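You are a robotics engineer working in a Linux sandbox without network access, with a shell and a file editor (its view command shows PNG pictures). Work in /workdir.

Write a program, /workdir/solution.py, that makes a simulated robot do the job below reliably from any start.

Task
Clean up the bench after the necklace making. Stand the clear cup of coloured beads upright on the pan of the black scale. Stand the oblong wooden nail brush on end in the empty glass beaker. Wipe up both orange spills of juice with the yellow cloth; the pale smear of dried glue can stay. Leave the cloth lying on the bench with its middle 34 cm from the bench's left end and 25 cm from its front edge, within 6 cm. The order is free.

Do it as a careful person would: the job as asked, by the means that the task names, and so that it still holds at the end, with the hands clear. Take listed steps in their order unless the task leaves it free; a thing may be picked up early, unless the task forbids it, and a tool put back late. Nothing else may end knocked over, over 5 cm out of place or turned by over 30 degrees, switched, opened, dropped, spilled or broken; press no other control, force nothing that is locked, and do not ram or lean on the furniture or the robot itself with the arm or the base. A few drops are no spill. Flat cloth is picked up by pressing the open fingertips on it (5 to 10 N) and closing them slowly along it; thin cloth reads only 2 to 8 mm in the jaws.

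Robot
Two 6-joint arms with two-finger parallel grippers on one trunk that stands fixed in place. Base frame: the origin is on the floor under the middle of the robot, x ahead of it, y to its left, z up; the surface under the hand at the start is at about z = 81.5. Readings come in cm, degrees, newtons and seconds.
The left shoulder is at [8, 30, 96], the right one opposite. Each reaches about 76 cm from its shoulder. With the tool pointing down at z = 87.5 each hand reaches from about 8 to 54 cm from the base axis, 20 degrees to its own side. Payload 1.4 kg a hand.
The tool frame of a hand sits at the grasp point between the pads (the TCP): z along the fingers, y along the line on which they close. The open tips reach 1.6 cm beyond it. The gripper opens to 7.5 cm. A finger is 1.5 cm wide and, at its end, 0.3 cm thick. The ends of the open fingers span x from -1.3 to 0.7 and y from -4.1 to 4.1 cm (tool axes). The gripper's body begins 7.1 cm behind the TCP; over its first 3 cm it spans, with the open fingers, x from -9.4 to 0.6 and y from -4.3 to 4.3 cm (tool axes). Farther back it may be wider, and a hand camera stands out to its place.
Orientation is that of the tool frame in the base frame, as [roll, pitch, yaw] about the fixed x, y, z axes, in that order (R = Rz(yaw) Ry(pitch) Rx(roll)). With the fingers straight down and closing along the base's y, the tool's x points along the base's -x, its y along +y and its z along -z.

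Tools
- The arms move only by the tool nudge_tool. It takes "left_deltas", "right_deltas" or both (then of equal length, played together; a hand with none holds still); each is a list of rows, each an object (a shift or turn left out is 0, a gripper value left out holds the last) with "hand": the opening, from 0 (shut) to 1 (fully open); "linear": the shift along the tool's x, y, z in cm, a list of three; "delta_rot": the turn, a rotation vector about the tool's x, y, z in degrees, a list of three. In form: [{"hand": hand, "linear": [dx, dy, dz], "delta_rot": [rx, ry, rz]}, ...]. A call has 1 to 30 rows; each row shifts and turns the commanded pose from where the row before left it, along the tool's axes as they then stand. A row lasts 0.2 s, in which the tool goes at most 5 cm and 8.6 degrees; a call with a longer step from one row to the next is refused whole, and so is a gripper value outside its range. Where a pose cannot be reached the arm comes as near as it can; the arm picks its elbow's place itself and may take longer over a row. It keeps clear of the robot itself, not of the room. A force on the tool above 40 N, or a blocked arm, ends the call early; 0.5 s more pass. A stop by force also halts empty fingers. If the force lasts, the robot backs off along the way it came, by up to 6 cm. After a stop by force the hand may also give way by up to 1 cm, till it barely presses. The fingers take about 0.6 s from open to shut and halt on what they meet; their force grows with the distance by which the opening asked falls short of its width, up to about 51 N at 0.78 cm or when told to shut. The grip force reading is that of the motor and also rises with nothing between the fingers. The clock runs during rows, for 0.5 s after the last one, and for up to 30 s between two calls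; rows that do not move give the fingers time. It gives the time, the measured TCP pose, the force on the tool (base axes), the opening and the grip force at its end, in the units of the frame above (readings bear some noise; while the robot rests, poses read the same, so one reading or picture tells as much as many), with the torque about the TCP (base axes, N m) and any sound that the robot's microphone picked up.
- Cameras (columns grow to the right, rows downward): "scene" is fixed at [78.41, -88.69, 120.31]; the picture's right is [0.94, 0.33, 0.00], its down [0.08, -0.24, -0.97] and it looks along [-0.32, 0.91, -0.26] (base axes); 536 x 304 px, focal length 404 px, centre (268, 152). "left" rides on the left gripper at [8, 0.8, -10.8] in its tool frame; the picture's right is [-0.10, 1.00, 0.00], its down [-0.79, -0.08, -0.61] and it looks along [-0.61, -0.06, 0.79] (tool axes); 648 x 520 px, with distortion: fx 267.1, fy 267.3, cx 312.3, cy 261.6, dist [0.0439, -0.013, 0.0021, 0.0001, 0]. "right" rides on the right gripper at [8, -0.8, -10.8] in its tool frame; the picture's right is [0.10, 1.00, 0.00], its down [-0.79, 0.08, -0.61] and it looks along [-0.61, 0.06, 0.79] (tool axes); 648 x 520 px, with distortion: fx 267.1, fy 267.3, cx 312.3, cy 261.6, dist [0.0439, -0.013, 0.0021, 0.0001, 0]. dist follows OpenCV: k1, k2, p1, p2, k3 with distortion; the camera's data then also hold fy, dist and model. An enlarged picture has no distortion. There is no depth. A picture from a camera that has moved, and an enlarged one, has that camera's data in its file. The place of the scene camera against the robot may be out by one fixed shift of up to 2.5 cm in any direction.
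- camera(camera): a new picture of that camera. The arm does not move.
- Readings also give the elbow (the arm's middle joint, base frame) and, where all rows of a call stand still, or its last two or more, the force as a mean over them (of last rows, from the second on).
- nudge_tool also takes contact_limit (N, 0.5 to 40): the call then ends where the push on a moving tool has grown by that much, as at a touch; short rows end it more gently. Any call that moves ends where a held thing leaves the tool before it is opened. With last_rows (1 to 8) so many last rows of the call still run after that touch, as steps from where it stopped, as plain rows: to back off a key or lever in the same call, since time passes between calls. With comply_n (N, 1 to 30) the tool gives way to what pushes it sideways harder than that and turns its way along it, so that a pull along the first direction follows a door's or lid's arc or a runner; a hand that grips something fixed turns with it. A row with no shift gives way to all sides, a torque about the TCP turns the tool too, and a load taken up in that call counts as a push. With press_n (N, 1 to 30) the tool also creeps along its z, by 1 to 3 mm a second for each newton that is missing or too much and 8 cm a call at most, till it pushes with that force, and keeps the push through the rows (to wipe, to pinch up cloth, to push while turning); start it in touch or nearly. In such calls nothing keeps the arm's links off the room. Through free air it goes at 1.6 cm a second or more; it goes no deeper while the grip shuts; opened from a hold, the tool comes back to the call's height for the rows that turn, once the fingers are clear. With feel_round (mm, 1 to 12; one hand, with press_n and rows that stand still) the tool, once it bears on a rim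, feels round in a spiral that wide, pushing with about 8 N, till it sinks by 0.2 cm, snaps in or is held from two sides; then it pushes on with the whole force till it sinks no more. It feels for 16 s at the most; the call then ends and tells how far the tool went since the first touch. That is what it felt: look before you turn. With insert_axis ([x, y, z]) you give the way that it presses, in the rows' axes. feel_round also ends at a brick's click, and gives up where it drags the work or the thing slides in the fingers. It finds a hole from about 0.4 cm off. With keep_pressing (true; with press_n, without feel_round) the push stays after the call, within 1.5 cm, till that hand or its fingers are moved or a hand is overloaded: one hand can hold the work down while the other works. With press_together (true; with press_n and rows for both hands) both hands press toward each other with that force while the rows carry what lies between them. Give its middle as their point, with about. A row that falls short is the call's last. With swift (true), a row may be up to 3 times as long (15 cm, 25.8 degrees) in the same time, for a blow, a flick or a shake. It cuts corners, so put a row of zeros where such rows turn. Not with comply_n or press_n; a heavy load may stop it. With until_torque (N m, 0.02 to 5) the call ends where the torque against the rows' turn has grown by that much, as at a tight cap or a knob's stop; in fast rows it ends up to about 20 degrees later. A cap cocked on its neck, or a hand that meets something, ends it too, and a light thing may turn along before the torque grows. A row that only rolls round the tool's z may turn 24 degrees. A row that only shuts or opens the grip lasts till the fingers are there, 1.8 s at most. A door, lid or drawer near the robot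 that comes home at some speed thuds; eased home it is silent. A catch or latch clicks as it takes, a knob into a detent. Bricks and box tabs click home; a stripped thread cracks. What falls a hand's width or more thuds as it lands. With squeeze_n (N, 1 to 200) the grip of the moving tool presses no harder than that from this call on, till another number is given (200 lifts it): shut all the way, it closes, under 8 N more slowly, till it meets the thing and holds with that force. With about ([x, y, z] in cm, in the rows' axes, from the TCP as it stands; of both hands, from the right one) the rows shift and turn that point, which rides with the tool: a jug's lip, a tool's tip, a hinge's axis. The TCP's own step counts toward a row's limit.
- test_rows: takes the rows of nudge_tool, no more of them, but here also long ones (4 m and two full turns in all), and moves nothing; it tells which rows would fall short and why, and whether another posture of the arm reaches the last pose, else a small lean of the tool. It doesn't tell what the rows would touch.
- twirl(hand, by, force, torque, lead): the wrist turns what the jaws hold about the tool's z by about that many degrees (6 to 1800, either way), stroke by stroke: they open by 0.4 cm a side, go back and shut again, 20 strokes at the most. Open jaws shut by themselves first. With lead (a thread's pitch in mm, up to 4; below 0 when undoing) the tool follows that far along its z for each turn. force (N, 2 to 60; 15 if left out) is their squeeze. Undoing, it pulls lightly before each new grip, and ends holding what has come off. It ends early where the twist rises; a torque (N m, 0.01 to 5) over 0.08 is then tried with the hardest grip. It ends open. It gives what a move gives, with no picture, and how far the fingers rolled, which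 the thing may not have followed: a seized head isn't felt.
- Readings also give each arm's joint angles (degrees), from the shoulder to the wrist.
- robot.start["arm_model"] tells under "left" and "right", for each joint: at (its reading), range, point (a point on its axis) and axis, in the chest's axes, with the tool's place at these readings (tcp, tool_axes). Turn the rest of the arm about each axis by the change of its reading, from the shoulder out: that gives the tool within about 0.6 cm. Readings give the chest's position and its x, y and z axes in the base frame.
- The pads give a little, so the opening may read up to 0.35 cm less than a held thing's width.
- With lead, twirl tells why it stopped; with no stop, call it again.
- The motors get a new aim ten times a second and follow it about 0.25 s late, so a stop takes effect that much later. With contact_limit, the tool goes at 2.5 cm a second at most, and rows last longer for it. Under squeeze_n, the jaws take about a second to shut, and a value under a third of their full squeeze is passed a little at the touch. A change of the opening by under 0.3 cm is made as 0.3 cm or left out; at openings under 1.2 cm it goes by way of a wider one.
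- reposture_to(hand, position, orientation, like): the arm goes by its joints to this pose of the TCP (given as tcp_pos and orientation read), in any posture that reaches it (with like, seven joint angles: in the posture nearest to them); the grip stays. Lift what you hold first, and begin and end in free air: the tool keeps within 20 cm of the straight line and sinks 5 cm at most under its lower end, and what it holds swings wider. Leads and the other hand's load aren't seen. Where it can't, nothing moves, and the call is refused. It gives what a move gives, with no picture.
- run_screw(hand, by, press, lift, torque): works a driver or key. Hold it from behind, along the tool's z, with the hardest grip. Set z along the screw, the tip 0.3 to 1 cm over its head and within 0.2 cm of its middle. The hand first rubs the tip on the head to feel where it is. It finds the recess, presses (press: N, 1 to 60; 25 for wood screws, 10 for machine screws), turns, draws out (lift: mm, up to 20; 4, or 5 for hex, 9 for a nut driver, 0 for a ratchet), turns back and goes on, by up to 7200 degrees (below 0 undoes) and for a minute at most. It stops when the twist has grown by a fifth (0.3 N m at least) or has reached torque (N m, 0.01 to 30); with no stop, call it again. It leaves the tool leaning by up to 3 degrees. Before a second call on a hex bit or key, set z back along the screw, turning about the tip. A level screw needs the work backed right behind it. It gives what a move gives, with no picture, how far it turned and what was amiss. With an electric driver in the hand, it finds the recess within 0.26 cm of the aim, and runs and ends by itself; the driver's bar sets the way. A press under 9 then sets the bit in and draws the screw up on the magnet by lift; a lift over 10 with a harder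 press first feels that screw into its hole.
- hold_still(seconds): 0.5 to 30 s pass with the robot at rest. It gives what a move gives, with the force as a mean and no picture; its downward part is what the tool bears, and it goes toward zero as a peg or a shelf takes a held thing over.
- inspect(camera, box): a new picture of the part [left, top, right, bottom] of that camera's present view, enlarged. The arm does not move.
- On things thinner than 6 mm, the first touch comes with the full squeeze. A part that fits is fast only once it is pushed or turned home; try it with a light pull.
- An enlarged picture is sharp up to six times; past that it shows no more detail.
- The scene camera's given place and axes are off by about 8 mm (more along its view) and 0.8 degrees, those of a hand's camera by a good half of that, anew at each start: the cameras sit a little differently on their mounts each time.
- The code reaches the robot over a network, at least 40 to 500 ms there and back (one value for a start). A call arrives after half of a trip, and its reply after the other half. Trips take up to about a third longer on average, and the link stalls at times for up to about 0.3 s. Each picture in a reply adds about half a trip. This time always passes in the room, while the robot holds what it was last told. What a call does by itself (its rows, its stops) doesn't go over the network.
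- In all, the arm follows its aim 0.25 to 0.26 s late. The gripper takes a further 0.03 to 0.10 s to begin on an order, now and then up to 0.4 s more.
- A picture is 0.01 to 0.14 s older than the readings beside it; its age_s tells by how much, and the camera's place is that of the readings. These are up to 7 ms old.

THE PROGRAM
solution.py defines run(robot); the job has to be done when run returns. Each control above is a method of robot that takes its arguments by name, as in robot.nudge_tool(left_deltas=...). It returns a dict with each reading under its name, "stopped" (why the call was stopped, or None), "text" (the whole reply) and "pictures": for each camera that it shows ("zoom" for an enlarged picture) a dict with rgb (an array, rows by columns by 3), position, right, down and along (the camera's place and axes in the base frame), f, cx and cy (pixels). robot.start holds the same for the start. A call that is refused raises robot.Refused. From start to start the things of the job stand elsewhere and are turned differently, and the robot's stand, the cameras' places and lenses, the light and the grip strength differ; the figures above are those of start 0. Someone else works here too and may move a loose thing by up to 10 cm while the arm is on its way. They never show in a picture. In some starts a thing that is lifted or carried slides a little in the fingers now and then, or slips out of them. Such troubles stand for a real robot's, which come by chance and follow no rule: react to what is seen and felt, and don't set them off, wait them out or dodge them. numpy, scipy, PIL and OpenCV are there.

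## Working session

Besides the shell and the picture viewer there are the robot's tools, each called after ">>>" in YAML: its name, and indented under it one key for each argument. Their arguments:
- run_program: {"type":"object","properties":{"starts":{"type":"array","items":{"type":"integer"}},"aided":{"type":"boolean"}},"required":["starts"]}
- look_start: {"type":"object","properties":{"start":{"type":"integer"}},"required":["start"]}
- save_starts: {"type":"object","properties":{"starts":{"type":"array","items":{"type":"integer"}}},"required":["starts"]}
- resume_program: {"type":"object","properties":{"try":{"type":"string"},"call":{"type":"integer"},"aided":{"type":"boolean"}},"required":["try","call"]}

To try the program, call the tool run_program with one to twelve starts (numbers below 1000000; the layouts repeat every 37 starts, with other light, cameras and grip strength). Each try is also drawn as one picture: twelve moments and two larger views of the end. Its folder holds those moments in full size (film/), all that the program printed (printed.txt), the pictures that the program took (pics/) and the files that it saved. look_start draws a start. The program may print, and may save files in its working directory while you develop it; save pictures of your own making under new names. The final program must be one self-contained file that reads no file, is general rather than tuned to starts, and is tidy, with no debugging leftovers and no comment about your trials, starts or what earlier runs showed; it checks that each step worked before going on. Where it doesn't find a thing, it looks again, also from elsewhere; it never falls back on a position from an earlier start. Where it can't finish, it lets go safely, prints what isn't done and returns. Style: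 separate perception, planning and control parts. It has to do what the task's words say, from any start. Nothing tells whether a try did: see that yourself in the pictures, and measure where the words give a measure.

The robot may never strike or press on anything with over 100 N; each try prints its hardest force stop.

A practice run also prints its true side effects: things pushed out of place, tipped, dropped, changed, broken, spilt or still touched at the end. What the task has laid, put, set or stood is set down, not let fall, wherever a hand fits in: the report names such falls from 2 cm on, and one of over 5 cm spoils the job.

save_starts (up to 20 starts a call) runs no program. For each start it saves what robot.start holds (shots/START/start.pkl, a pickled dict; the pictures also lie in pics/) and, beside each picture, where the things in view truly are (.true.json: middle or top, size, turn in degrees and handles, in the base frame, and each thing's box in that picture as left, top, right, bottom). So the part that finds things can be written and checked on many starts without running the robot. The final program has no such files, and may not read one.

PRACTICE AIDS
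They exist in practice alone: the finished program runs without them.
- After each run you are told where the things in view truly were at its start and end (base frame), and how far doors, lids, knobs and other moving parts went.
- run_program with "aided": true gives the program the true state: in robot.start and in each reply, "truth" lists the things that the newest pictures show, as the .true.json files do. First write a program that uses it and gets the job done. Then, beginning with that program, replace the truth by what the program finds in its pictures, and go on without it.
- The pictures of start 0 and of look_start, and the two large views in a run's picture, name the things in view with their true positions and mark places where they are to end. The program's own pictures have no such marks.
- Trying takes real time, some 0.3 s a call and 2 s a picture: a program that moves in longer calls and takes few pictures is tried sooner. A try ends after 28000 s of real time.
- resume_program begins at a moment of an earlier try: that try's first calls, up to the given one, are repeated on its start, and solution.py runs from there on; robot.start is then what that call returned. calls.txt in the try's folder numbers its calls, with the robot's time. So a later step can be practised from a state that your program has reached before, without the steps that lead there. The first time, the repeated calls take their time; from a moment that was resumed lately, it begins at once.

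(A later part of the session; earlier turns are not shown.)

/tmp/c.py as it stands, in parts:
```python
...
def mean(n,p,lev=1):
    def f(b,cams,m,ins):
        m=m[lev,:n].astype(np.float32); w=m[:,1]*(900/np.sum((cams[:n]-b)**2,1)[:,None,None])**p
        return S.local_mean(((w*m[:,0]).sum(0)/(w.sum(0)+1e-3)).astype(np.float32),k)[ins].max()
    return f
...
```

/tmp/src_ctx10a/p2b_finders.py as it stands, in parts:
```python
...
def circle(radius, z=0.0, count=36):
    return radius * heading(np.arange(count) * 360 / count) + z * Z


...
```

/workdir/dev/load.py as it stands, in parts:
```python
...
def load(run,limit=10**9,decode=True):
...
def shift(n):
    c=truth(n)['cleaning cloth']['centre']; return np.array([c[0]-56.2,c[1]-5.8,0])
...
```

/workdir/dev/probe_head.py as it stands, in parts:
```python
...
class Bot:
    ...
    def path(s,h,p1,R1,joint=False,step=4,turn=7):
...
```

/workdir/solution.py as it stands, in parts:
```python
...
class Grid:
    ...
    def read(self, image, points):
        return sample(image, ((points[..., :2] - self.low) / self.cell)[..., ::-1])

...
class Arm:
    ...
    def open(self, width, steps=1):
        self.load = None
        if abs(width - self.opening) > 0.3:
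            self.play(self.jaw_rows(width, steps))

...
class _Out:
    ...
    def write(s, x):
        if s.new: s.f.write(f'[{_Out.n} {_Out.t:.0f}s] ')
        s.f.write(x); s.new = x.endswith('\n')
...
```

```bash
cd /workdir && tail -c 120 src/p1_geometry.py | cat -A | tail -4; python - <<'E'
import re
p='/workdir/src/p1_geometry.py'
s=open(p).read().rstrip('\n')+'\n'
open(p,'w').write(s)
E
dev/build.sh; python - <<'E'
import re,ast
s=open('/workdir/solution.py').read()
print('max len',max(map(len,s.splitlines())),'triple blanks',len(re.findall(r'\n\n\n\n',s)),'trailing ws',len(re.findall(r' +\n',s)))
t=ast.parse(s)
names=[n.name for n in ast.walk(t) if isinstance(n,(ast.FunctionDef,ast.ClassDef))]
names+=[x.id for n in t.body if isinstance(n,ast.Assign) for tt in n.targets for x in ast.walk(tt) if isinstance(x,ast.Name)]
print('unused',[n for n in set(names) if len(re.findall(r'\b'+n+r'\b',s))<2])
print([l for l in s.splitlines() if re.search(r'open\(["\']|truth|pickle|imwrite|\.save|time\.sleep|print\(',l)])
E
cat dev/pp.py; cat dev/endv.py; cat dev/sum.py
```

```text
$
$
GRIPPER_BODY = box_corners((-9.4, -4.3, -9.9), (0.7, 4.3, -5.6))$
$
2117 solution.py
max len 104 triple blanks 0 trailing ws 0
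unused ['__getitem__']
['            print(f"Planning anew: {news}.")', '            print(f"Looking again: {trouble}.")', '        print(f"Not done: {name}.")']
"""pp.py cols scale RUN:call,call.. : the pictures of a run without recorder, by call number -> view/a.png"""
import sys,glob,cv2,numpy as np
cols,sc=int(sys.argv[1]),float(sys.argv[2]); ims=[]
for a in sys.argv[3:]:
    run,cs=a.split(':'); calls=[int(l.split()[0]) for l in open(f'/workdir/runs/{run}/calls.txt') if 'camera' in l]
    files=[f for f in sorted(glob.glob(f'/workdir/runs/{run}/pics/*.png')) if '/000_' not in f]; assert len(files)==len(calls),(len(files),len(calls))
    for c in cs.split(','):
        im=cv2.resize(cv2.imread(files[calls.index(int(c))])[::-1,::-1].copy(),None,fx=sc,fy=sc,interpolation=cv2.INTER_AREA)
        cv2.putText(im,f'{run[9:]}:{c}',(4,14),0,.5,(0,0,255),1); ims.append(im)
while len(ims)%cols: ims.append(np.zeros_like(ims[0]))
cv2.imwrite('/workdir/view/a.png',np.vstack([np.hstack(ims[i:i+cols]) for i in range(0,len(ims),cols)]))
"""endv.py RUN... : top view of the spills' place from the last survey (best views), contrast raised"""
import sys,warnings; sys.path.insert(0,'/workdir/dev'); warnings.simplefilter('ignore')
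from load import *
S=parts(); ims=[]
for a in sys.argv[1:]:
    run,*c=a.split(':'); n=int(run.split('start')[1]); M=V=A=vs=v=None; M,V=calibrated(S,run,keep=lambda i,k:i==int(c[0]) if c else i>k-36); sh=shift(n); A=sorted(V['left']+V['right'],key=lambda v:v.call)
    vs=[v for v in A if v.call==int(c[0])] if c else A[-16:]
    g=S.Grid(np.array([20,-12])+sh[:2],np.array([60,26])+sh[:2],.125); P=g.points(81.5)
    v=max(vs,key=lambda v:v.sees(P[::8,::8]).mean()+.3*v.sees(P[80:145,80:240][::4,::4]).mean()-np.linalg.norm(v.camera.p-np.array([36,8,81.5])-sh)/150)
    im=(S.sample(v.balanced,v.project(P))*190).clip(0,255).astype(np.uint8)[::-1,::-1,::-1].copy()
    for p,r in (((34.1,15),2.8),((34.1,2),2.8),((45,6),6)): cv2.circle(im,(int((26-p[1])*8),int((60-p[0])*8)),int(r*8+8*(r<3)),(255,0,0),1)
    cv2.putText(im,f'{run[4:]}:{v.call}',(4,14),0,.5,(0,0,255),1); ims.append(im)
while len(ims)%4 and len(ims)>4: ims.append(np.zeros_like(ims[0]))
cv2.imwrite('/workdir/view/a.png',np.vstack([np.hstack(ims[i:i+4]) for i in range(0,len(ims),4)]))
"""sum.py NNN : compact log of each run of a batch"""
import sys,glob,re,os
for d in sorted(glob.glob(f'/workdir/runs/{sys.argv[1]}_start*'),key=os.path.getmtime):
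    L=open(d+'/out.txt').read().replace('array','').replace('np.float64','').splitlines(); out=[]
    for l in L:
        m=re.match(r'\[(\d+) (\d+)s\] (.*)',l)
        if not m: continue
        c,t,x=m.groups(); x=re.sub(r'[\[\]()]','',x); x=re.sub(r'\s+',' ',x)
        if re.search(r'Looking again|Planning anew|Not done|Error|not seen|Traceback',x): out.append(f'\n   !{c} {x[:110]}\n    ')
        elif x.startswith('cup grip'): out.append('cg'+x[8:]+';')
        elif x.startswith('rim share'): out.append('rim '+x.split()[2][:4]+';')
        elif x.startswith('wood in'): out.append('wood '+x.split()[3][:4]+';')
        elif x.startswith('brush down'): out.append('bz '+x.split()[-1]+';')
        elif x.startswith('down'): out.append('dn F'+x.split()[-1]+';')
        elif x.startswith('pinched'): out.append('pinch '+x.split()[1]+';')
        elif x.startswith('dragged'): out.append('drag '+x.split()[1]+';')
        elif x.startswith('juice'): out.append('J '+x.split()[1]+' A'+x.split()[-1]+';')
        elif x.startswith('turned'): out.append('TURN;')
        elif x.startswith('brush grip'): out.append('bg'+x[10:]+';')
        elif x.startswith('push'): out.append('PUSH;')
        elif x.startswith('real'): out.append(f'END {t}s '+x)
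    print(os.path.basename(d),' '.join(out).replace('\n     \n','\n'))
```

>>> run_program:
  starts: [30019,30020,30021,30022,30023,30024,30025,30026,30027,30028,30029,30030]

```text
start 30019: the program ran to its end; ended at 353 s after 185 calls; force stops 0; side effects: none; picture: runs/038_start30019/film.png
truly, at the start (base frame, cm): bead cup middle [38.0, -26.0, 85.8], turned -148.0 degrees; kitchen scale pan top [61.8, -23.0, 83.3], turned -90.0 degrees; nail brush middle [42.6, 31.5, 83.2], turned 96.0 degrees; lab beaker middle [27.3, -16.8, 86.2], turned -170.0 degrees; cleaning cloth middle [56.2, 5.8, 81.6], its own corners [[43.9, 18.4, 81.6], [43.5, -5.5, 81.7], [67.7, -6.2, 81.6], [68.1, 17.7, 81.6]], 100% lying open; long workbench top [56.0, -45.0, 81.5], turned -90.0 degrees; kitchen scale tare button middle [51.4, -28.5, 83.4], slid to -0.0 (shut 0.0, open 0.2); plywood offcut middle [52.0, -34.0, 81.8], turned -40.0 degrees; index card middle [32.0, 27.0, 81.6], turned -90.0 degrees; kitchen scale middle [60.0, -23.0, 82.4], turned -90.0 degrees; rubber stamp middle [53.0, 30.0, 85.4], turned -90.0 degrees; left spring contact middle [61.1, -43.2, 84.1], slid to -0.0 (shut 0.0, open 0.4); right spring contact middle [61.1, -46.8, 84.1], slid to -0.0 (shut 0.0, open 0.4); battery charger middle [66.0, -45.0, 82.9], turned -90.0 degrees; charger switch middle [69.5, -47.7, 84.6], turned to -12.0 degrees (shut -12.0, open 12.0); ink pad middle [70.0, 26.0, 82.3], turned -90.0 degrees
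truly, at the end (base frame, cm): bead cup middle [59.9, -22.7, 87.6], turned -169.0 degrees; kitchen scale pan top [61.8, -23.0, 83.3], turned -90.0 degrees; nail brush middle [27.1, -16.4, 86.6], turned -67.0 degrees; lab beaker middle [27.3, -16.8, 86.2], turned -170.0 degrees; cleaning cloth middle [44.0, 5.8, 82.5], its own corners [[40.2, 5.8, 83.2], [38.8, 3.4, 82.2], [44.3, -1.6, 81.6], [43.3, 16.1, 81.6]], 26% lying open; long workbench top [56.0, -45.0, 81.5], turned -90.0 degrees; index card middle [32.0, 27.0, 81.6], turned -90.0 degrees; plywood offcut middle [52.0, -34.0, 81.8], turned -40.0 degrees; kitchen scale tare button middle [51.4, -28.5, 83.4], slid to -0.0 (shut 0.0, open 0.2); battery tester middle [57.0, -60.0, 82.9], turned -98.0 degrees; rubber stamp middle [53.0, 30.0, 85.4], turned -90.0 degrees; test key middle [59.2, -60.3, 84.4], slid to -0.0 (shut 0.0, open 0.2); rechargeable battery middle [56.0, -70.2, 82.6], turned 0.0 degrees
truly, parts that move: kitchen scale tare button slides from 0 (shut) to 2 (open) mm: -0 at the start, -0 to -0 on the way, -0 at the end; left spring contact slides from 0 (shut) to 4 (open) mm: -0 at the start, -0 to -0 on the way, -0 at the end; right spring contact slides from 0 (shut) to 4 (open) mm: -0 at the start, -0 to -0 on the way, -0 at the end; charger switch turns from -12 (shut) to 12 (open) degrees: -12 at the start, -12 to -12 on the way, -12 at the end; test key slides from 0 (shut) to 2 (open) mm: -0 at the start, -0 to -0 on the way, -0 at the end; tester spring contact slides from 0 (shut) to 4 (open) mm: -0 at the start, -0 to -0 on the way, -0 at the end

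start 30020: the program ran to its end; ended at 263 s after 146 calls; force stops 0; side effects: none; picture: runs/038_start30020/film.png
truly, at the start (base frame, cm): bead cup middle [36.8, -11.2, 85.8], turned 47.0 degrees; kitchen scale pan top [61.8, -23.0, 83.3], turned -90.0 degrees; nail brush middle [43.9, 27.2, 83.2], turned 94.0 degrees; lab beaker middle [29.8, -23.4, 86.2], turned 63.0 degrees; cleaning cloth middle [56.2, 5.8, 81.6], its own corners [[43.9, 18.4, 81.6], [43.5, -5.5, 81.7], [67.7, -6.2, 81.6], [68.1, 17.7, 81.6]], 100% lying open; long workbench top [56.0, -45.0, 81.5], turned -90.0 degrees; index card middle [32.0, 27.0, 81.6], turned -90.0 degrees; kitchen scale tare button middle [51.4, -28.5, 83.4], slid to -0.0 (shut 0.0, open 0.2); rubber stamp middle [53.0, 30.0, 85.4], turned -90.0 degrees; plywood offcut middle [52.0, -34.0, 81.8], turned -40.0 degrees; kitchen scale middle [60.0, -23.0, 82.4], turned -90.0 degrees; ink pad middle [70.0, 26.0, 82.3], turned -90.0 degrees; battery charger middle [66.0, -45.0, 82.9], turned -90.0 degrees; charger switch middle [69.5, -47.7, 84.6], turned to -12.0 degrees (shut -12.0, open 12.0); battery tester middle [57.0, -60.0, 82.9], turned -98.0 degrees; test key middle [59.2, -60.3, 84.4], slid to -0.0 (shut 0.0, open 0.2)
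truly, at the end (base frame, cm): bead cup middle [59.8, -22.8, 87.6], turned -12.0 degrees; kitchen scale pan top [61.8, -23.0, 83.3], turned -90.0 degrees; lab beaker middle [30.0, -23.2, 86.2], turned 65.0 degrees; cleaning cloth middle [45.5, 7.1, 82.3], its own corners [[40.6, 8.5, 81.6], [39.3, 3.8, 81.6], [46.8, -3.6, 81.6], [48.7, 18.6, 81.6]], 35% lying open; long workbench top [56.0, -45.0, 81.5], turned -90.0 degrees; index card middle [32.0, 27.0, 81.6], turned -90.0 degrees; tester spring contact middle [52.1, -59.3, 84.1], slid to -0.0 (shut 0.0, open 0.4); plywood offcut middle [52.0, -34.0, 81.8], turned -40.0 degrees; rubber stamp middle [53.0, 30.0, 85.4], turned -90.0 degrees; battery tester middle [57.0, -60.0, 82.9], turned -98.0 degrees; test key middle [59.2, -60.3, 84.4], slid to -0.0 (shut 0.0, open 0.2); kitchen scale tare button middle [51.4, -28.5, 83.4], slid to -0.0 (shut 0.0, open 0.2); rechargeable battery middle [56.0, -70.2, 82.6], turned 0.0 degrees
truly, parts that move: kitchen scale tare button slides from 0 (shut) to 2 (open) mm: -0 at the start, -0 to -0 on the way, -0 at the end; charger switch turns from -12 (shut) to 12 (open) degrees: -12 at the start, -12 to -12 on the way, -12 at the end; test key slides from 0 (shut) to 2 (open) mm: -0 at the start, -0 to -0 on the way, -0 at the end; right spring contact slides from 0 (shut) to 4 (open) mm: -0 at the start, -0 to -0 on the way, -0 at the end; left spring contact slides from 0 (shut) to 4 (open) mm: -0 at the start, -0 to -0 on the way, -0 at the end; tester spring contact slides from 0 (shut) to 4 (open) mm: -0 at the start, -0 to -0 on the way, -0 at the end; tools drawer slides from 0 (shut) to 350 (open) mm: 0 at the start, 0 to 0 on the way, 0 at the end

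start 30021: the program ran to its end; ended at 428 s after 187 calls; force stops 0; side effects: none; picture: runs/038_start30021/film.png
truly, at the start (base frame, cm): bead cup middle [42.8, -34.0, 85.8], turned 88.0 degrees; kitchen scale pan top [61.8, -33.0, 83.3], turned -90.0 degrees; nail brush middle [41.7, 22.1, 83.2], turned 10.0 degrees; lab beaker middle [31.6, -20.5, 86.2], turned 88.0 degrees; cleaning cloth middle [56.2, -4.2, 81.6], its own corners [[43.9, 8.4, 81.6], [43.5, -15.5, 81.7], [67.7, -16.2, 81.6], [68.1, 7.7, 81.6]], 100% lying open; long workbench top [56.0, -55.0, 81.5], turned -90.0 degrees; index card middle [32.0, 17.0, 81.6], turned -90.0 degrees; rubber stamp middle [53.0, 20.0, 85.4], turned -90.0 degrees; plywood offcut middle [52.0, -44.0, 81.8], turned -40.0 degrees; kitchen scale tare button middle [51.4, -38.5, 83.4], slid to -0.0 (shut 0.0, open 0.2); ink pad middle [70.0, 16.0, 82.3], turned -90.0 degrees; battery tester middle [57.0, -70.0, 82.9], turned -98.0 degrees; battery tray middle [56.0, -84.0, 82.4], turned -90.0 degrees; battery charger middle [66.0, -55.0, 82.9], turned -90.0 degrees; rechargeable battery middle [56.0, -88.2, 82.6], turned 0.0 degrees; kitchen scale middle [60.0, -33.0, 82.4], turned -90.0 degrees
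truly, at the end (base frame, cm): bead cup middle [60.8, -33.0, 87.6], turned 62.0 degrees; kitchen scale pan top [61.8, -33.0, 83.3], turned -90.0 degrees; nail brush middle [31.6, -20.0, 86.6], turned -65.0 degrees; lab beaker middle [31.5, -20.5, 86.2], turned 87.0 degrees; cleaning cloth middle [46.1, -4.6, 82.3], its own corners [[41.6, -3.5, 82.3], [39.9, -7.7, 82.8], [44.6, -15.2, 81.6], [48.9, 5.5, 81.6]], 31% lying open; long workbench top [56.0, -55.0, 81.5], turned -90.0 degrees; plywood offcut middle [52.0, -44.0, 81.8], turned -40.0 degrees; kitchen scale tare button middle [51.4, -38.5, 83.4], slid to -0.0 (shut 0.0, open 0.2); index card middle [32.2, 17.2, 81.6], turned -88.0 degrees; battery tester middle [57.0, -70.0, 82.9], turned -98.0 degrees
truly, parts that move: kitchen scale tare button slides from 0 (shut) to 2 (open) mm: -0 at the start, -0 to -0 on the way, -0 at the end; tester spring contact slides from 0 (shut) to 4 (open) mm: -0 at the start, -0 to -0 on the way, -0 at the end; left spring contact slides from 0 (shut) to 4 (open) mm: -0 at the start, -0 to -0 on the way, -0 at the end; right spring contact slides from 0 (shut) to 4 (open) mm: -0 at the start, -0 to -0 on the way, -0 at the end; charger switch turns from -12 (shut) to 12 (open) degrees: -12 at the start, -12 to -12 on the way, -12 at the end; test key slides from 0 (shut) to 2 (open) mm: -0 at the start, -0 to -0 on the way, -0 at the end

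start 30022: the program ran to its end; ended at 391 s after 186 calls; force stops 0; side effects: none; picture: runs/038_start30022/film.png
truly, at the start (base frame, cm): bead cup middle [42.8, -35.1, 85.8], turned -179.0 degrees; kitchen scale pan top [61.8, -33.0, 83.3], turned -90.0 degrees; nail brush middle [43.1, 23.2, 83.2], turned 144.0 degrees; lab beaker middle [23.6, -18.3, 86.2], turned 64.0 degrees; cleaning cloth middle [56.2, -4.2, 81.6], its own corners [[43.9, 8.4, 81.6], [43.5, -15.5, 81.7], [67.7, -16.2, 81.6], [68.1, 7.7, 81.6]], 100% lying open; index card middle [32.0, 17.0, 81.6], turned -90.0 degrees; rubber stamp middle [53.0, 20.0, 85.4], turned -90.0 degrees; plywood offcut middle [52.0, -44.0, 81.8], turned -40.0 degrees; kitchen scale tare button middle [51.4, -38.5, 83.4], slid to -0.0 (shut 0.0, open 0.2); ink pad middle [70.0, 16.0, 82.3], turned -90.0 degrees; battery tray middle [56.0, -84.0, 82.4], turned -90.0 degrees; rechargeable battery middle [56.0, -84.2, 82.6], turned 0.0 degrees; battery charger middle [66.0, -55.0, 82.9], turned -90.0 degrees; kitchen scale middle [60.0, -33.0, 82.4], turned -90.0 degrees; rechargeable battery middle [56.0, -88.2, 82.6], turned 0.0 degrees
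truly, at the end (base frame, cm): bead cup middle [60.9, -32.8, 87.6], turned 162.0 degrees; kitchen scale pan top [61.8, -33.0, 83.3], turned -90.0 degrees; nail brush middle [23.6, -17.8, 86.6], turned -85.0 degrees; lab beaker middle [23.7, -18.2, 86.2], turned 65.0 degrees; cleaning cloth middle [44.5, -4.2, 82.5], its own corners [[42.8, -2.7, 83.5], [40.4, -0.7, 83.4], [36.2, -8.6, 81.6], [49.5, 2.2, 81.6]], 27% lying open; long workbench top [56.0, -55.0, 81.5], turned -90.0 degrees; plywood offcut middle [52.0, -44.0, 81.8], turned -40.0 degrees; kitchen scale tare button middle [51.4, -38.5, 83.4], slid to -0.0 (shut 0.0, open 0.2); index card middle [32.1, 20.1, 81.6], turned -75.0 degrees
truly, parts that move: kitchen scale tare button slides from 0 (shut) to 2 (open) mm: -0 at the start, -0 to -0 on the way, -0 at the end; left spring contact slides from 0 (shut) to 4 (open) mm: -0 at the start, -0 to -0 on the way, -0 at the end; right spring contact slides from 0 (shut) to 4 (open) mm: -0 at the start, -0 to -0 on the way, -0 at the end; charger switch turns from -12 (shut) to 12 (open) degrees: -12 at the start, -12 to -12 on the way, -12 at the end; tester spring contact slides from 0 (shut) to 4 (open) mm: -0 at the start, -0 to -0 on the way, -0 at the end; test key slides from 0 (shut) to 2 (open) mm: -0 at the start, -0 to -0 on the way, -0 at the end

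start 30023: the program ran to its end; ended at 310 s after 154 calls; force stops 0; side effects: none; picture: runs/038_start30023/film.png
truly, at the start (base frame, cm): bead cup middle [36.9, -25.5, 85.8], turned 73.0 degrees; kitchen scale pan top [61.8, -23.0, 83.3], turned -90.0 degrees; nail brush middle [44.9, 28.1, 83.2], turned 68.0 degrees; lab beaker middle [39.5, -13.7, 86.2], turned 72.0 degrees; cleaning cloth middle [56.2, 5.8, 81.6], its own corners [[43.9, 18.4, 81.6], [43.5, -5.5, 81.7], [67.7, -6.2, 81.6], [68.1, 17.7, 81.6]], 100% lying open; long workbench top [56.0, -45.0, 81.5], turned -90.0 degrees; kitchen scale tare button middle [51.4, -28.5, 83.4], slid to -0.0 (shut 0.0, open 0.2); plywood offcut middle [52.0, -34.0, 81.8], turned -40.0 degrees; index card middle [32.0, 27.0, 81.6], turned -90.0 degrees; kitchen scale middle [60.0, -23.0, 82.4], turned -90.0 degrees; rubber stamp middle [53.0, 30.0, 85.4], turned -90.0 degrees; right spring contact middle [61.1, -46.8, 84.1], slid to -0.0 (shut 0.0, open 0.4); battery charger middle [66.0, -45.0, 82.9], turned -90.0 degrees; charger switch middle [69.5, -47.7, 84.6], turned to -12.0 degrees (shut -12.0, open 12.0); ink pad middle [70.0, 26.0, 82.3], turned -90.0 degrees; plywood offcut middle [73.0, -12.0, 81.8], turned -110.0 degrees
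truly, at the end (base frame, cm): bead cup middle [59.8, -22.7, 87.6], turned 46.0 degrees; kitchen scale pan top [61.8, -23.0, 83.3], turned -90.0 degrees; nail brush middle [40.0, -13.8, 86.6], turned 127.0 degrees; lab beaker middle [39.5, -13.7, 86.2], turned 72.0 degrees; cleaning cloth middle [44.8, 8.0, 82.4], its own corners [[40.3, 7.7, 82.7], [40.3, 7.6, 82.8], [49.0, 1.6, 81.6], [44.5, 19.3, 81.6]], 27% lying open; long workbench top [56.0, -45.0, 81.5], turned -90.0 degrees; index card middle [32.0, 27.0, 81.6], turned -90.0 degrees; plywood offcut middle [52.0, -34.0, 81.8], turned -40.0 degrees; kitchen scale tare button middle [51.4, -28.5, 83.4], slid to -0.0 (shut 0.0, open 0.2); battery tester middle [57.0, -60.0, 82.9], turned -98.0 degrees; test key middle [59.2, -60.3, 84.4], slid to -0.0 (shut 0.0, open 0.2); rubber stamp middle [53.0, 30.0, 85.4], turned -90.0 degrees; rechargeable battery middle [56.0, -70.2, 82.6], turned 0.0 degrees
truly, parts that move: kitchen scale tare button slides from 0 (shut) to 2 (open) mm: -0 at the start, -0 to -0 on the way, -0 at the end; right spring contact slides from 0 (shut) to 4 (open) mm: -0 at the start, -0 to -0 on the way, -0 at the end; charger switch turns from -12 (shut) to 12 (open) degrees: -12 at the start, -12 to -12 on the way, -12 at the end; test key slides from 0 (shut) to 2 (open) mm: -0 at the start, -0 to -0 on the way, -0 at the end; left spring contact slides from 0 (shut) to 4 (open) mm: -0 at the start, -0 to -0 on the way, -0 at the end; tester spring contact slides from 0 (shut) to 4 (open) mm: -0 at the start, -0 to -0 on the way, -0 at the end

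start 30024: the program ran to its end; ended at 305 s after 166 calls; force stops 0; side effects: none; picture: runs/038_start30024/film.png
truly, at the start (base frame, cm): bead cup middle [42.6, -11.6, 85.8], turned 111.0 degrees; kitchen scale pan top [61.8, -23.0, 83.3], turned -90.0 degrees; nail brush middle [45.6, 22.1, 83.2], turned 23.0 degrees; lab beaker middle [30.8, -19.3, 86.2], turned -108.0 degrees; cleaning cloth middle [56.2, 5.8, 81.6], its own corners [[43.9, 18.4, 81.6], [43.5, -5.5, 81.7], [67.7, -6.2, 81.6], [68.1, 17.7, 81.6]], 100% lying open; long workbench top [56.0, -45.0, 81.5], turned -90.0 degrees; index card middle [32.0, 27.0, 81.6], turned -90.0 degrees; kitchen scale tare button middle [51.4, -28.5, 83.4], slid to -0.0 (shut 0.0, open 0.2); rubber stamp middle [53.0, 30.0, 85.4], turned -90.0 degrees; plywood offcut middle [52.0, -34.0, 81.8], turned -40.0 degrees; kitchen scale middle [60.0, -23.0, 82.4], turned -90.0 degrees; ink pad middle [70.0, 26.0, 82.3], turned -90.0 degrees; battery charger middle [66.0, -45.0, 82.9], turned -90.0 degrees; charger switch middle [69.5, -47.7, 84.6], turned to -12.0 degrees (shut -12.0, open 12.0); battery tester middle [57.0, -60.0, 82.9], turned -98.0 degrees; test key middle [59.2, -60.3, 84.4], slid to -0.0 (shut 0.0, open 0.2)
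truly, at the end (base frame, cm): bead cup middle [59.8, -22.8, 87.6], turned 66.0 degrees; kitchen scale pan top [61.8, -23.0, 83.3], turned -90.0 degrees; nail brush middle [30.8, -18.7, 86.6], turned 122.0 degrees; lab beaker middle [30.8, -19.3, 86.2], turned -107.0 degrees; cleaning cloth middle [45.7, 8.4, 82.4], its own corners [[42.0, 10.2, 81.6], [39.4, 4.8, 82.5], [51.4, 0.3, 81.6], [45.8, 21.8, 81.7]], 39% lying open; long workbench top [56.0, -45.0, 81.5], turned -90.0 degrees; index card middle [32.0, 27.0, 81.6], turned -90.0 degrees; plywood offcut middle [52.0, -34.0, 81.8], turned -40.0 degrees; kitchen scale tare button middle [51.4, -28.5, 83.4], slid to -0.0 (shut 0.0, open 0.2); battery tester middle [57.0, -60.0, 82.9], turned -98.0 degrees; rubber stamp middle [53.0, 30.0, 85.4], turned -90.0 degrees; test key middle [59.2, -60.3, 84.4], slid to -0.0 (shut 0.0, open 0.2); rechargeable battery middle [56.0, -70.2, 82.6], turned 0.0 degrees
truly, parts that move: kitchen scale tare button slides from 0 (shut) to 2 (open) mm: -0 at the start, -0 to -0 on the way, -0 at the end; charger switch turns from -12 (shut) to 12 (open) degrees: -12 at the start, -12 to -12 on the way, -12 at the end; test key slides from 0 (shut) to 2 (open) mm: -0 at the start, -0 to -0 on the way, -0 at the end; left spring contact slides from 0 (shut) to 4 (open) mm: -0 at the start, -0 to -0 on the way, -0 at the end; right spring contact slides from 0 (shut) to 4 (open) mm: -0 at the start, -0 to -0 on the way, -0 at the end; tester spring contact slides from 0 (shut) to 4 (open) mm: -0 at the start, -0 to -0 on the way, -0 at the end; tools drawer slides from 0 (shut) to 350 (open) mm: 0 at the start, 0 to 0 on the way, 0 at the end

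start 30025: the program ran to its end; ended at 491 s after 211 calls; force stops 0; side effects: none; picture: runs/038_start30025/film.png
truly, at the start (base frame, cm): bead cup middle [42.5, -35.2, 85.8], turned -109.0 degrees; kitchen scale pan top [61.8, -33.0, 83.3], turned -90.0 degrees; nail brush middle [48.2, 14.9, 83.2], turned 88.0 degrees; lab beaker middle [38.9, -22.0, 86.2], turned 29.0 degrees; cleaning cloth middle [56.2, -4.2, 81.6], its own corners [[43.9, 8.4, 81.6], [43.5, -15.5, 81.7], [67.7, -16.2, 81.6], [68.1, 7.7, 81.6]], 100% lying open; long workbench top [56.0, -55.0, 81.5], turned -90.0 degrees; index card middle [32.0, 17.0, 81.6], turned -90.0 degrees; rubber stamp middle [53.0, 20.0, 85.4], turned -90.0 degrees; plywood offcut middle [52.0, -44.0, 81.8], turned -40.0 degrees; kitchen scale tare button middle [51.4, -38.5, 83.4], slid to -0.0 (shut 0.0, open 0.2); ink pad middle [70.0, 16.0, 82.3], turned -90.0 degrees; left spring contact middle [61.1, -53.2, 84.1], slid to -0.0 (shut 0.0, open 0.4); battery tray middle [56.0, -84.0, 82.4], turned -90.0 degrees; rechargeable battery middle [56.0, -84.2, 82.6], turned 0.0 degrees; battery charger middle [66.0, -55.0, 82.9], turned -90.0 degrees; kitchen scale middle [60.0, -33.0, 82.4], turned -90.0 degrees
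truly, at the end (base frame, cm): bead cup middle [59.7, -32.9, 87.6], turned -132.0 degrees; kitchen scale pan top [61.8, -33.0, 83.3], turned -90.0 degrees; nail brush middle [39.6, -21.8, 86.6], turned -39.0 degrees; lab beaker middle [39.0, -21.8, 86.2], turned 33.0 degrees; cleaning cloth middle [43.1, -4.8, 82.4], its own corners [[38.1, -5.5, 82.9], [39.2, -7.7, 83.8], [42.6, -16.2, 81.6], [49.0, 5.5, 81.6]], 35% lying open; long workbench top [56.0, -55.0, 81.5], turned -90.0 degrees; plywood offcut middle [52.0, -44.0, 81.8], turned -40.0 degrees; kitchen scale tare button middle [51.4, -38.5, 83.4], slid to -0.0 (shut 0.0, open 0.2); tester spring contact middle [52.1, -69.3, 84.1], slid to -0.0 (shut 0.0, open 0.4); index card middle [32.0, 17.0, 81.6], turned -90.0 degrees; left spring contact middle [61.1, -53.2, 84.1], slid to -0.0 (shut 0.0, open 0.4)
truly, parts that move: kitchen scale tare button slides from 0 (shut) to 2 (open) mm: -0 at the start, -0 to -0 on the way, -0 at the end; left spring contact slides from 0 (shut) to 4 (open) mm: -0 at the start, -0 to -0 on the way, -0 at the end; right spring contact slides from 0 (shut) to 4 (open) mm: -0 at the start, -0 to -0 on the way, -0 at the end; charger switch turns from -12 (shut) to 12 (open) degrees: -12 at the start, -12 to -12 on the way, -12 at the end; tester spring contact slides from 0 (shut) to 4 (open) mm: -0 at the start, -0 to -0 on the way, -0 at the end; test key slides from 0 (shut) to 2 (open) mm: -0 at the start, -0 to -0 on the way, -0 at the end

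start 30026: the program ran to its end; ended at 437 s after 197 calls; force stops 0; side effects: none; picture: runs/038_start30026/film.png
truly, at the start (base frame, cm): bead cup middle [39.6, -24.5, 85.8], turned 173.0 degrees; kitchen scale pan top [61.8, -33.0, 83.3], turned -90.0 degrees; nail brush middle [45.9, 25.4, 83.2], turned -62.0 degrees; lab beaker middle [24.2, -19.8, 86.2], turned -147.0 degrees; cleaning cloth middle [56.2, -4.2, 81.6], its own corners [[43.9, 8.4, 81.6], [43.5, -15.5, 81.7], [67.7, -16.2, 81.6], [68.1, 7.7, 81.6]], 100% lying open; long workbench top [56.0, -55.0, 81.5], turned -90.0 degrees; index card middle [32.0, 17.0, 81.6], turned -90.0 degrees; rubber stamp middle [53.0, 20.0, 85.4], turned -90.0 degrees; kitchen scale middle [60.0, -33.0, 82.4], turned -90.0 degrees; ink pad middle [70.0, 16.0, 82.3], turned -90.0 degrees; left spring contact middle [61.1, -53.2, 84.1], slid to -0.0 (shut 0.0, open 0.4); right spring contact middle [61.1, -56.8, 84.1], slid to -0.0 (shut 0.0, open 0.4); plywood offcut middle [73.0, -22.0, 81.8], turned -110.0 degrees; battery charger middle [66.0, -55.0, 82.9], turned -90.0 degrees; tools drawer middle [36.2, -2.0, 55.4], slid to 0.0 (shut 0.0, open 35.0)
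truly, at the end (base frame, cm): bead cup middle [60.0, -32.8, 87.6], turned 134.0 degrees; kitchen scale pan top [61.8, -33.0, 83.3], turned -90.0 degrees; nail brush middle [24.0, -20.5, 86.6], turned 99.0 degrees; lab beaker middle [24.3, -19.8, 86.2], turned -147.0 degrees; cleaning cloth middle [47.2, -6.2, 82.3], its own corners [[49.8, -8.5, 83.5], [47.2, -12.8, 81.8], [53.4, -13.7, 81.6], [42.4, 6.2, 81.7]], 32% lying open; long workbench top [56.0, -55.0, 81.5], turned -90.0 degrees; index card middle [32.0, 17.0, 81.6], turned -90.0 degrees
truly, parts that move: left spring contact slides from 0 (shut) to 4 (open) mm: -0 at the start, -0 to -0 on the way, -0 at the end; right spring contact slides from 0 (shut) to 4 (open) mm: -0 at the start, -0 to -0 on the way, -0 at the end; tools drawer slides from 0 (shut) to 350 (open) mm: 0 at the start, 0 to 0 on the way, 0 at the end; kitchen scale tare button slides from 0 (shut) to 2 (open) mm: -0 at the start, -0 to -0 on the way, -0 at the end; tester spring contact slides from 0 (shut) to 4 (open) mm: -0 at the start, -0 to -0 on the way, -0 at the end; charger switch turns from -12 (shut) to 12 (open) degrees: -12 at the start, -12 to -12 on the way, -12 at the end; test key slides from 0 (shut) to 2 (open) mm: -0 at the start, -0 to -0 on the way, -0 at the end

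start 30027: the program ran to its end; ended at 315 s after 146 calls; force stops 0; side effects: none; picture: runs/038_start30027/film.png
truly, at the start (base frame, cm): bead cup middle [41.1, -28.8, 85.8], turned 163.0 degrees; kitchen scale pan top [61.8, -33.0, 83.3], turned -90.0 degrees; nail brush middle [44.8, 17.8, 83.2], turned -78.0 degrees; lab beaker middle [27.9, -21.5, 86.2], turned -25.0 degrees; cleaning cloth middle [56.2, -4.2, 81.6], its own corners [[43.9, 8.4, 81.6], [43.5, -15.5, 81.7], [67.7, -16.2, 81.6], [68.1, 7.7, 81.6]], 100% lying open; long workbench top [56.0, -55.0, 81.5], turned -90.0 degrees; index card middle [32.0, 17.0, 81.6], turned -90.0 degrees; rubber stamp middle [53.0, 20.0, 85.4], turned -90.0 degrees; plywood offcut middle [52.0, -44.0, 81.8], turned -40.0 degrees; ink pad middle [70.0, 16.0, 82.3], turned -90.0 degrees; kitchen scale tare button middle [51.4, -38.5, 83.4], slid to -0.0 (shut 0.0, open 0.2); battery tester middle [57.0, -70.0, 82.9], turned -98.0 degrees; battery tray middle [56.0, -84.0, 82.4], turned -90.0 degrees; battery charger middle [66.0, -55.0, 82.9], turned -90.0 degrees; rechargeable battery middle [56.0, -88.2, 82.6], turned 0.0 degrees; kitchen scale middle [60.0, -33.0, 82.4], turned -90.0 degrees
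truly, at the end (base frame, cm): bead cup middle [59.5, -32.7, 87.6], turned 132.0 degrees; kitchen scale pan top [61.8, -33.0, 83.3], turned -90.0 degrees; nail brush middle [28.9, -21.0, 86.6], turned -71.0 degrees; lab beaker middle [28.1, -21.4, 86.2], turned -24.0 degrees; cleaning cloth middle [44.7, -3.0, 82.2], its own corners [[38.5, -1.9, 81.6], [39.4, -7.8, 82.2], [47.1, -13.7, 81.6], [49.5, 8.7, 81.6]], 39% lying open; long workbench top [56.0, -55.0, 81.5], turned -90.0 degrees; plywood offcut middle [52.0, -44.0, 81.8], turned -40.0 degrees; kitchen scale tare button middle [51.4, -38.5, 83.4], slid to -0.0 (shut 0.0, open 0.2); index card middle [32.0, 17.0, 81.6], turned -90.0 degrees
truly, parts that move: kitchen scale tare button slides from 0 (shut) to 2 (open) mm: -0 at the start, -0 to -0 on the way, -0 at the end; left spring contact slides from 0 (shut) to 4 (open) mm: -0 at the start, -0 to -0 on the way, -0 at the end; right spring contact slides from 0 (shut) to 4 (open) mm: -0 at the start, -0 to -0 on the way, -0 at the end; charger switch turns from -12 (shut) to 12 (open) degrees: -12 at the start, -12 to -12 on the way, -12 at the end; tester spring contact slides from 0 (shut) to 4 (open) mm: -0 at the start, -0 to -0 on the way, -0 at the end; test key slides from 0 (shut) to 2 (open) mm: -0 at the start, -0 to -0 on the way, -0 at the end

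start 30028: the program ran to its end; ended at 380 s after 186 calls; force stops 0; side effects: none; picture: runs/038_start30028/film.png
truly, at the start (base frame, cm): bead cup middle [38.5, -34.9, 85.8], turned -24.0 degrees; kitchen scale pan top [61.8, -33.0, 83.3], turned -90.0 degrees; nail brush middle [43.9, 19.1, 83.2], turned -47.0 degrees; lab beaker middle [26.4, -21.7, 86.2], turned -139.0 degrees; cleaning cloth middle [56.2, -4.2, 81.6], its own corners [[43.9, 8.4, 81.6], [43.5, -15.5, 81.7], [67.7, -16.2, 81.6], [68.1, 7.7, 81.6]], 100% lying open; long workbench top [56.0, -55.0, 81.5], turned -90.0 degrees; kitchen scale tare button middle [51.4, -38.5, 83.4], slid to -0.0 (shut 0.0, open 0.2); kitchen scale middle [60.0, -33.0, 82.4], turned -90.0 degrees; plywood offcut middle [52.0, -44.0, 81.8], turned -40.0 degrees; index card middle [32.0, 17.0, 81.6], turned -90.0 degrees; rubber stamp middle [53.0, 20.0, 85.4], turned -90.0 degrees; plywood offcut middle [73.0, -22.0, 81.8], turned -110.0 degrees; left spring contact middle [61.1, -53.2, 84.1], slid to -0.0 (shut 0.0, open 0.4); right spring contact middle [61.1, -56.8, 84.1], slid to -0.0 (shut 0.0, open 0.4); battery charger middle [66.0, -55.0, 82.9], turned -90.0 degrees; ink pad middle [70.0, 16.0, 82.3], turned -90.0 degrees
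truly, at the end (base frame, cm): bead cup middle [60.2, -32.7, 87.6], turned -47.0 degrees; kitchen scale pan top [61.8, -33.0, 83.3], turned -90.0 degrees; nail brush middle [26.6, -22.0, 86.6], turned 96.0 degrees; lab beaker middle [26.4, -21.6, 86.2], turned -140.0 degrees; cleaning cloth middle [46.1, -4.4, 82.8], its own corners [[42.3, -2.0, 82.1], [38.8, -4.7, 82.2], [44.9, -13.1, 81.6], [49.8, 3.9, 81.6]], 28% lying open; long workbench top [56.0, -55.0, 81.5], turned -90.0 degrees; plywood offcut middle [52.0, -44.0, 81.8], turned -40.0 degrees; kitchen scale tare button middle [51.4, -38.5, 83.4], slid to -0.0 (shut 0.0, open 0.2)
truly, parts that move: kitchen scale tare button slides from 0 (shut) to 2 (open) mm: -0 at the start, -0 to -0 on the way, -0 at the end; left spring contact slides from 0 (shut) to 4 (open) mm: -0 at the start, -0 to -0 on the way, -0 at the end; right spring contact slides from 0 (shut) to 4 (open) mm: -0 at the start, -0 to -0 on the way, -0 at the end; charger switch turns from -12 (shut) to 12 (open) degrees: -12 at the start, -12 to -12 on the way, -12 at the end; tester spring contact slides from 0 (shut) to 4 (open) mm: -0 at the start, -0 to -0 on the way, -0 at the end; test key slides from 0 (shut) to 2 (open) mm: -0 at the start, -0 to -0 on the way, -0 at the end; tools drawer slides from 0 (shut) to 350 (open) mm: 0 at the start, 0 to 0 on the way, 0 at the end

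start 30029: the program ran to its end; ended at 288 s after 146 calls; force stops 0; side effects: none; picture: runs/038_start30029/film.png
truly, at the start (base frame, cm): bead cup middle [42.6, -17.6, 85.8], turned -96.0 degrees; kitchen scale pan top [61.8, -23.0, 83.3], turned -90.0 degrees; nail brush middle [46.1, 27.5, 83.2], turned 107.0 degrees; lab beaker middle [23.9, -17.1, 86.2], turned -133.0 degrees; cleaning cloth middle [56.2, 5.8, 81.6], its own corners [[43.9, 18.4, 81.6], [43.5, -5.5, 81.7], [67.7, -6.2, 81.6], [68.1, 17.7, 81.6]], 100% lying open; long workbench top [56.0, -45.0, 81.5], turned -90.0 degrees; index card middle [32.0, 27.0, 81.6], turned -90.0 degrees; kitchen scale tare button middle [51.4, -28.5, 83.4], slid to -0.0 (shut 0.0, open 0.2); rubber stamp middle [53.0, 30.0, 85.4], turned -90.0 degrees; plywood offcut middle [52.0, -34.0, 81.8], turned -40.0 degrees; kitchen scale middle [60.0, -23.0, 82.4], turned -90.0 degrees; ink pad middle [70.0, 26.0, 82.3], turned -90.0 degrees; battery charger middle [66.0, -45.0, 82.9], turned -90.0 degrees; battery tester middle [57.0, -60.0, 82.9], turned -98.0 degrees; test key middle [59.2, -60.3, 84.4], slid to -0.0 (shut 0.0, open 0.2); plywood offcut middle [73.0, -12.0, 81.8], turned -110.0 degrees
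truly, at the end (base frame, cm): bead cup middle [59.8, -22.7, 87.6], turned -125.0 degrees; kitchen scale pan top [61.8, -23.0, 83.3], turned -90.0 degrees; nail brush middle [23.8, -17.9, 86.6], turned -86.0 degrees; lab beaker middle [23.8, -17.1, 86.2], turned -134.0 degrees; cleaning cloth middle [45.0, 8.2, 82.5], its own corners [[42.3, 10.8, 82.8], [40.5, 4.0, 82.0], [48.9, 1.5, 81.6], [46.8, 18.4, 81.6]], 25% lying open; long workbench top [56.0, -45.0, 81.5], turned -90.0 degrees; index card middle [32.0, 27.0, 81.6], turned -90.0 degrees; plywood offcut middle [52.0, -34.0, 81.8], turned -40.0 degrees; battery tester middle [57.0, -60.0, 82.9], turned -98.0 degrees; rubber stamp middle [53.0, 30.0, 85.4], turned -90.0 degrees; kitchen scale tare button middle [51.4, -28.5, 83.4], slid to -0.0 (shut 0.0, open 0.2); test key middle [59.2, -60.3, 84.4], slid to -0.0 (shut 0.0, open 0.2); rechargeable battery middle [56.0, -70.2, 82.6], turned 0.0 degrees
truly, parts that move: kitchen scale tare button slides from 0 (shut) to 2 (open) mm: -0 at the start, -0 to -0 on the way, -0 at the end; test key slides from 0 (shut) to 2 (open) mm: -0 at the start, -0 to -0 on the way, -0 at the end; right spring contact slides from 0 (shut) to 4 (open) mm: -0 at the start, -0 to -0 on the way, -0 at the end; left spring contact slides from 0 (shut) to 4 (open) mm: -0 at the start, -0 to -0 on the way, -0 at the end; charger switch turns from -12 (shut) to 12 (open) degrees: -12 at the start, -12 to -12 on the way, -12 at the end; tester spring contact slides from 0 (shut) to 4 (open) mm: -0 at the start, -0 to -0 on the way, -0 at the end

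start 30030: the program ran to its end; ended at 316 s after 152 calls; force stops 0; side effects: none; picture: runs/038_start30030/film.png
truly, at the start (base frame, cm): bead cup middle [41.1, 1.8, 85.8], turned -106.0 degrees; kitchen scale pan top [66.8, 2.0, 83.3], turned -90.0 degrees; nail brush middle [45.2, 51.7, 83.2], turned 53.0 degrees; lab beaker middle [30.7, 15.0, 86.2], turned 98.0 degrees; cleaning cloth middle [61.2, 30.8, 81.6], its own corners [[48.9, 43.4, 81.6], [48.5, 19.5, 81.7], [72.7, 18.8, 81.6], [73.1, 42.7, 81.6]], 100% lying open; index card middle [37.0, 52.0, 81.6], turned -90.0 degrees; battery tester middle [62.0, -35.0, 82.9], turned -98.0 degrees; plywood offcut middle [57.0, -9.0, 81.8], turned -40.0 degrees; battery tray middle [61.0, -49.0, 82.4], turned -90.0 degrees; rubber stamp middle [58.0, 55.0, 85.4], turned -90.0 degrees; kitchen scale tare button middle [56.4, -3.5, 83.4], slid to -0.0 (shut 0.0, open 0.2); rechargeable battery middle [61.0, -53.2, 82.6], turned 0.0 degrees; tools drawer middle [41.2, 33.0, 55.4], slid to 0.0 (shut 0.0, open 35.0); battery charger middle [71.0, -20.0, 82.9], turned -90.0 degrees; charger switch middle [74.5, -22.7, 84.6], turned to -12.0 degrees (shut -12.0, open 12.0); kitchen scale middle [65.0, 2.0, 82.4], turned -90.0 degrees
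truly, at the end (base frame, cm): bead cup middle [63.6, 0.9, 87.6], turned -155.0 degrees; kitchen scale pan top [66.8, 2.0, 83.3], turned -90.0 degrees; nail brush middle [31.3, 14.9, 86.6], turned 117.0 degrees; lab beaker middle [30.9, 15.1, 86.2], turned 97.0 degrees; cleaning cloth middle [49.8, 33.4, 82.4], its own corners [[44.9, 34.3, 81.6], [45.1, 31.1, 84.0], [53.7, 27.0, 81.6], [51.2, 43.9, 81.6]], 27% lying open; long workbench top [61.0, -20.0, 81.5], turned -90.0 degrees; index card middle [37.0, 52.0, 81.6], turned -90.0 degrees; rubber stamp middle [58.0, 55.0, 85.4], turned -90.0 degrees; cross screwdriver middle [55.0, -68.0, 83.0], turned -84.0 degrees; rechargeable battery middle [61.0, -53.2, 82.6], turned 0.0 degrees; rechargeable battery middle [61.0, -49.2, 82.6], turned 0.0 degrees; battery tray middle [61.0, -49.0, 82.4], turned -90.0 degrees
truly, parts that move: kitchen scale tare button slides from 0 (shut) to 2 (open) mm: -0 at the start, -0 to -0 on the way, -0 at the end; tools drawer slides from 0 (shut) to 350 (open) mm: 0 at the start, 0 to 0 on the way, 0 at the end; charger switch turns from -12 (shut) to 12 (open) degrees: -12 at the start, -12 to -12 on the way, -12 at the end; tester spring contact slides from 0 (shut) to 4 (open) mm: -0 at the start, -0 to -0 on the way, -0 at the end; right spring contact slides from 0 (shut) to 4 (open) mm: -0 at the start, -0 to -0 on the way, -0 at the end; test key slides from 0 (shut) to 2 (open) mm: -0 at the start, -0 to -0 on the way, -0 at the end; left spring contact slides from 0 (shut) to 4 (open) mm: -0 at the start, -0 to -0 on the way, -0 at the end
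```

```bash
cd /workdir && for d in runs/038_start*; do echo "== $d: $(cat $d/printed.txt | tr '\n' '|')"; done; ls runs/038_start30019 runs/038_start30019/film; ls runs/038_start30019/pics | tail -5; sed -n 1,200p dev/load.py
```

```text
== runs/038_start30019: 
== runs/038_start30020: 
== runs/038_start30021: 
== runs/038_start30022: 
== runs/038_start30023: 
== runs/038_start30024: 
== runs/038_start30025: 
== runs/038_start30026: 
== runs/038_start30027: 
== runs/038_start30028: 
== runs/038_start30029: 
== runs/038_start30030: 
runs/038_start30019:
calls.txt
film
film.png
pics
printed.txt
solution.py

runs/038_start30019/film:
00_0s.png
01_23s.png
02_39s.png
03_66s.png
04_85s.png
05_111s.png
06_134s.png
07_167s.png
08_204s.png
09_256s.png
10_301s.png
11_353s.png
217_right.png
219_right.json
219_right.png
221_right.json
221_right.png
import pickle, cv2, numpy as np, sys, os, glob
sys.path.insert(0,'/workdir/dev')
def load(run,limit=10**9,decode=True):
    out=[]
    with open(f'/workdir/runs/{run}/rec.pkl','rb') as f:
        while len(out)<limit:
            try: name,kw,r=pickle.load(f)
            except EOFError: break
            for p in r.get('pictures',{}).values() if decode else (): p['rgb']=cv2.imdecode(p['rgb'],1)
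            out.append((name,kw,r))
    return out
def parts(*names):
    g={'__name__':'sol'}
    import types
    m=types.ModuleType('sol'); sys.modules['sol']=m
    for f in sorted(glob.glob('/workdir/src/p*.py')):
        if not names or any(n in f for n in names): exec(compile(open(f).read(),f,'exec'),m.__dict__)
    return m
import json
np.set_printoptions(suppress=True,precision=2,linewidth=200)
STARTS=[0,1,2,3,5,10,11,12,16,17,23,32]
def truth(n):
    d={}
    for f in glob.glob(f'/workdir/shots/{n%37}/pics/*.true.json'):
        d.update({t['name']:t for t in json.load(open(f))['things']})
    return d
def shift(n):
    c=truth(n)['cleaning cloth']['centre']; return np.array([c[0]-56.2,c[1]-5.8,0])
def views_of(S,run,start_pics=False,limit=10**9,keep=lambda i,n:True):
    L=load(run,limit,False); st=L[0][2]; M={s:S.ArmModel(s,st) for s in S.SIDES}; V={s:[] for s in S.SIDES}; last=st
    for i,(n,k,r) in enumerate(L):
        if 'time' in r: last=r
        for c,p in r.get('pictures',{}).items():
            if c in M and (i or start_pics) and (i<40 or keep(i,len(L))):
                p['rgb']=cv2.imdecode(p['rgb'],1); v=S.View(p,M[c],np.delete(last[c+'_joint angles'],2),last[c+'_gripper_width']); v.call=i; v.side=c; v.state=last; V[c].append(v)
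    return M,V
def calibrated(S,run,**k):
    M,V=views_of(S,run,**k)
    for s in S.SIDES:
        sv=V[s][:nsurvey(run)]
        S.calibrate_joints(M[s],sv); S.calibrate_mount(M[s],sv); S.calibrate_colour(M[s],sv)
        for v in V[s]: v.relocate()
    return M,V
def nsurvey(run): return 5 if run[:3]=='009' else 6 if int(run[:3])<16 else 8
def plain(S,run,keep=(),opening={}):
    """calibrated views of a run without recorder (needs shots/START/start.pkl); openings by call"""
    st=pickle.load(open(f'/workdir/shots/{run.split("start")[1]}/start.pkl','rb')); M={s:S.ArmModel(s,st) for s in S.SIDES}; V={s:[] for s in S.SIDES}
    mount={s:S.View(st['pictures'][s],M[s],M[s].first_joints,7.5).mount for s in S.SIDES}
    calls=[int(l.split()[0]) for l in open(f'/workdir/runs/{run}/calls.txt') if 'camera' in l]
    files=[f for f in sorted(glob.glob(f'/workdir/runs/{run}/pics/*.png')) if '/000_' not in f]
    for k,(c,f) in enumerate(zip(calls,files)):
        if k>=16 and c not in keep: continue
        s='left' if 'left' in f else 'right'; p=json.load(open(f[:-3]+'json')); p['rgb']=cv2.imread(f)[...,::-1].copy()
        R=S.Rotation.from_matrix(np.transpose([p[k] for k in ('right','down','along')])).as_matrix()
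        v=S.View(p,M[s],M[s].joints_for(S.Pose(np.array(p['position']),R).times(mount[s].inverse())),opening.get(c,7.49)); v.call=c; v.side=s; V[s].append(v)
    for s in S.SIDES:
        sv=V[s][:8]; S.calibrate_joints(M[s],sv); S.calibrate_mount(M[s],sv); S.calibrate_colour(M[s],sv)
        for v in V[s]: v.relocate()
    return M,V
```

```bash
cd /workdir && cat > dev/endf.py <<'E'
"""endf.py NNN [beaker]: final-build runs; top view of the spills' place from the last survey (given camera data)"""
import sys,glob,json,cv2,numpy as np
sys.path.insert(0,'/workdir/dev')
from load import shift
def proj(p,P):
    R=np.array([p[k] for k in ('right','down','along')]); L=(P-np.array(p['position']))@R.T
    z=np.maximum(L[...,2],1e-3); x,y=L[...,0]/z,L[...,1]/z; r2=np.minimum(x*x+y*y,3.5); k1,k2,*_=p['dist']; g=1+k1*r2+k2*r2*r2
    return np.stack([x*g*p['f']+p['cx'],y*g*p.get('fy',p['f'])+p['cy']],-1).astype(np.float32)
ims=[]
for d in sorted(glob.glob(f'/workdir/runs/{sys.argv[1]}_start*')):
    n=int(d.split('start')[1]); sh=shift(n)
    files=[f for f in sorted(glob.glob(d+'/pics/*.png')) if '/000_' not in f][-16:]
    xs,ys=np.meshgrid(60-np.arange(336)/8,32-np.arange(368)/8,indexing='ij'); P=np.stack([xs,ys,np.full(xs.shape,81.5)],-1)+sh
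    def score(f):
        p=json.load(open(f[:-3]+'json')); u=proj(p,P[130:290:8,60:320:8]); h,w=520,648
        ok=(u[...,0]>0)&(u[...,0]<w)&(u[...,1]>0)&(u[...,1]<p['cy']+40)
        return ok.mean()-np.linalg.norm(np.array(p['position'])-np.array([34,8,81.5])-sh)/150
    f=max(files,key=score); p=json.load(open(f[:-3]+'json')); im=cv2.remap(cv2.imread(f),proj(p,P),None,cv2.INTER_LINEAR).astype(float)
    g=np.median(im[150:300].reshape(-1,3),0); im=(im/g*190).clip(0,255).astype(np.uint8)
    for q,r in (((34.1,15),3.8),((34.1,2),3.8),((45,6),6)): cv2.circle(im,(int((32-q[1])*8),int((60-q[0])*8)),int(r*8),(255,0,0),1)
    cv2.putText(im,f'{n} {f[-14:-4]}',(4,14),0,.5,(0,0,255),1); ims.append(im)
while len(ims)%4: ims.append(np.zeros_like(ims[0]))
cv2.imwrite('/workdir/view/a.png',np.vstack([np.hstack(ims[i:i+4]) for i in range(0,len(ims),4)]))
E
python dev/endf.py 038
```

```text
(no output)
```

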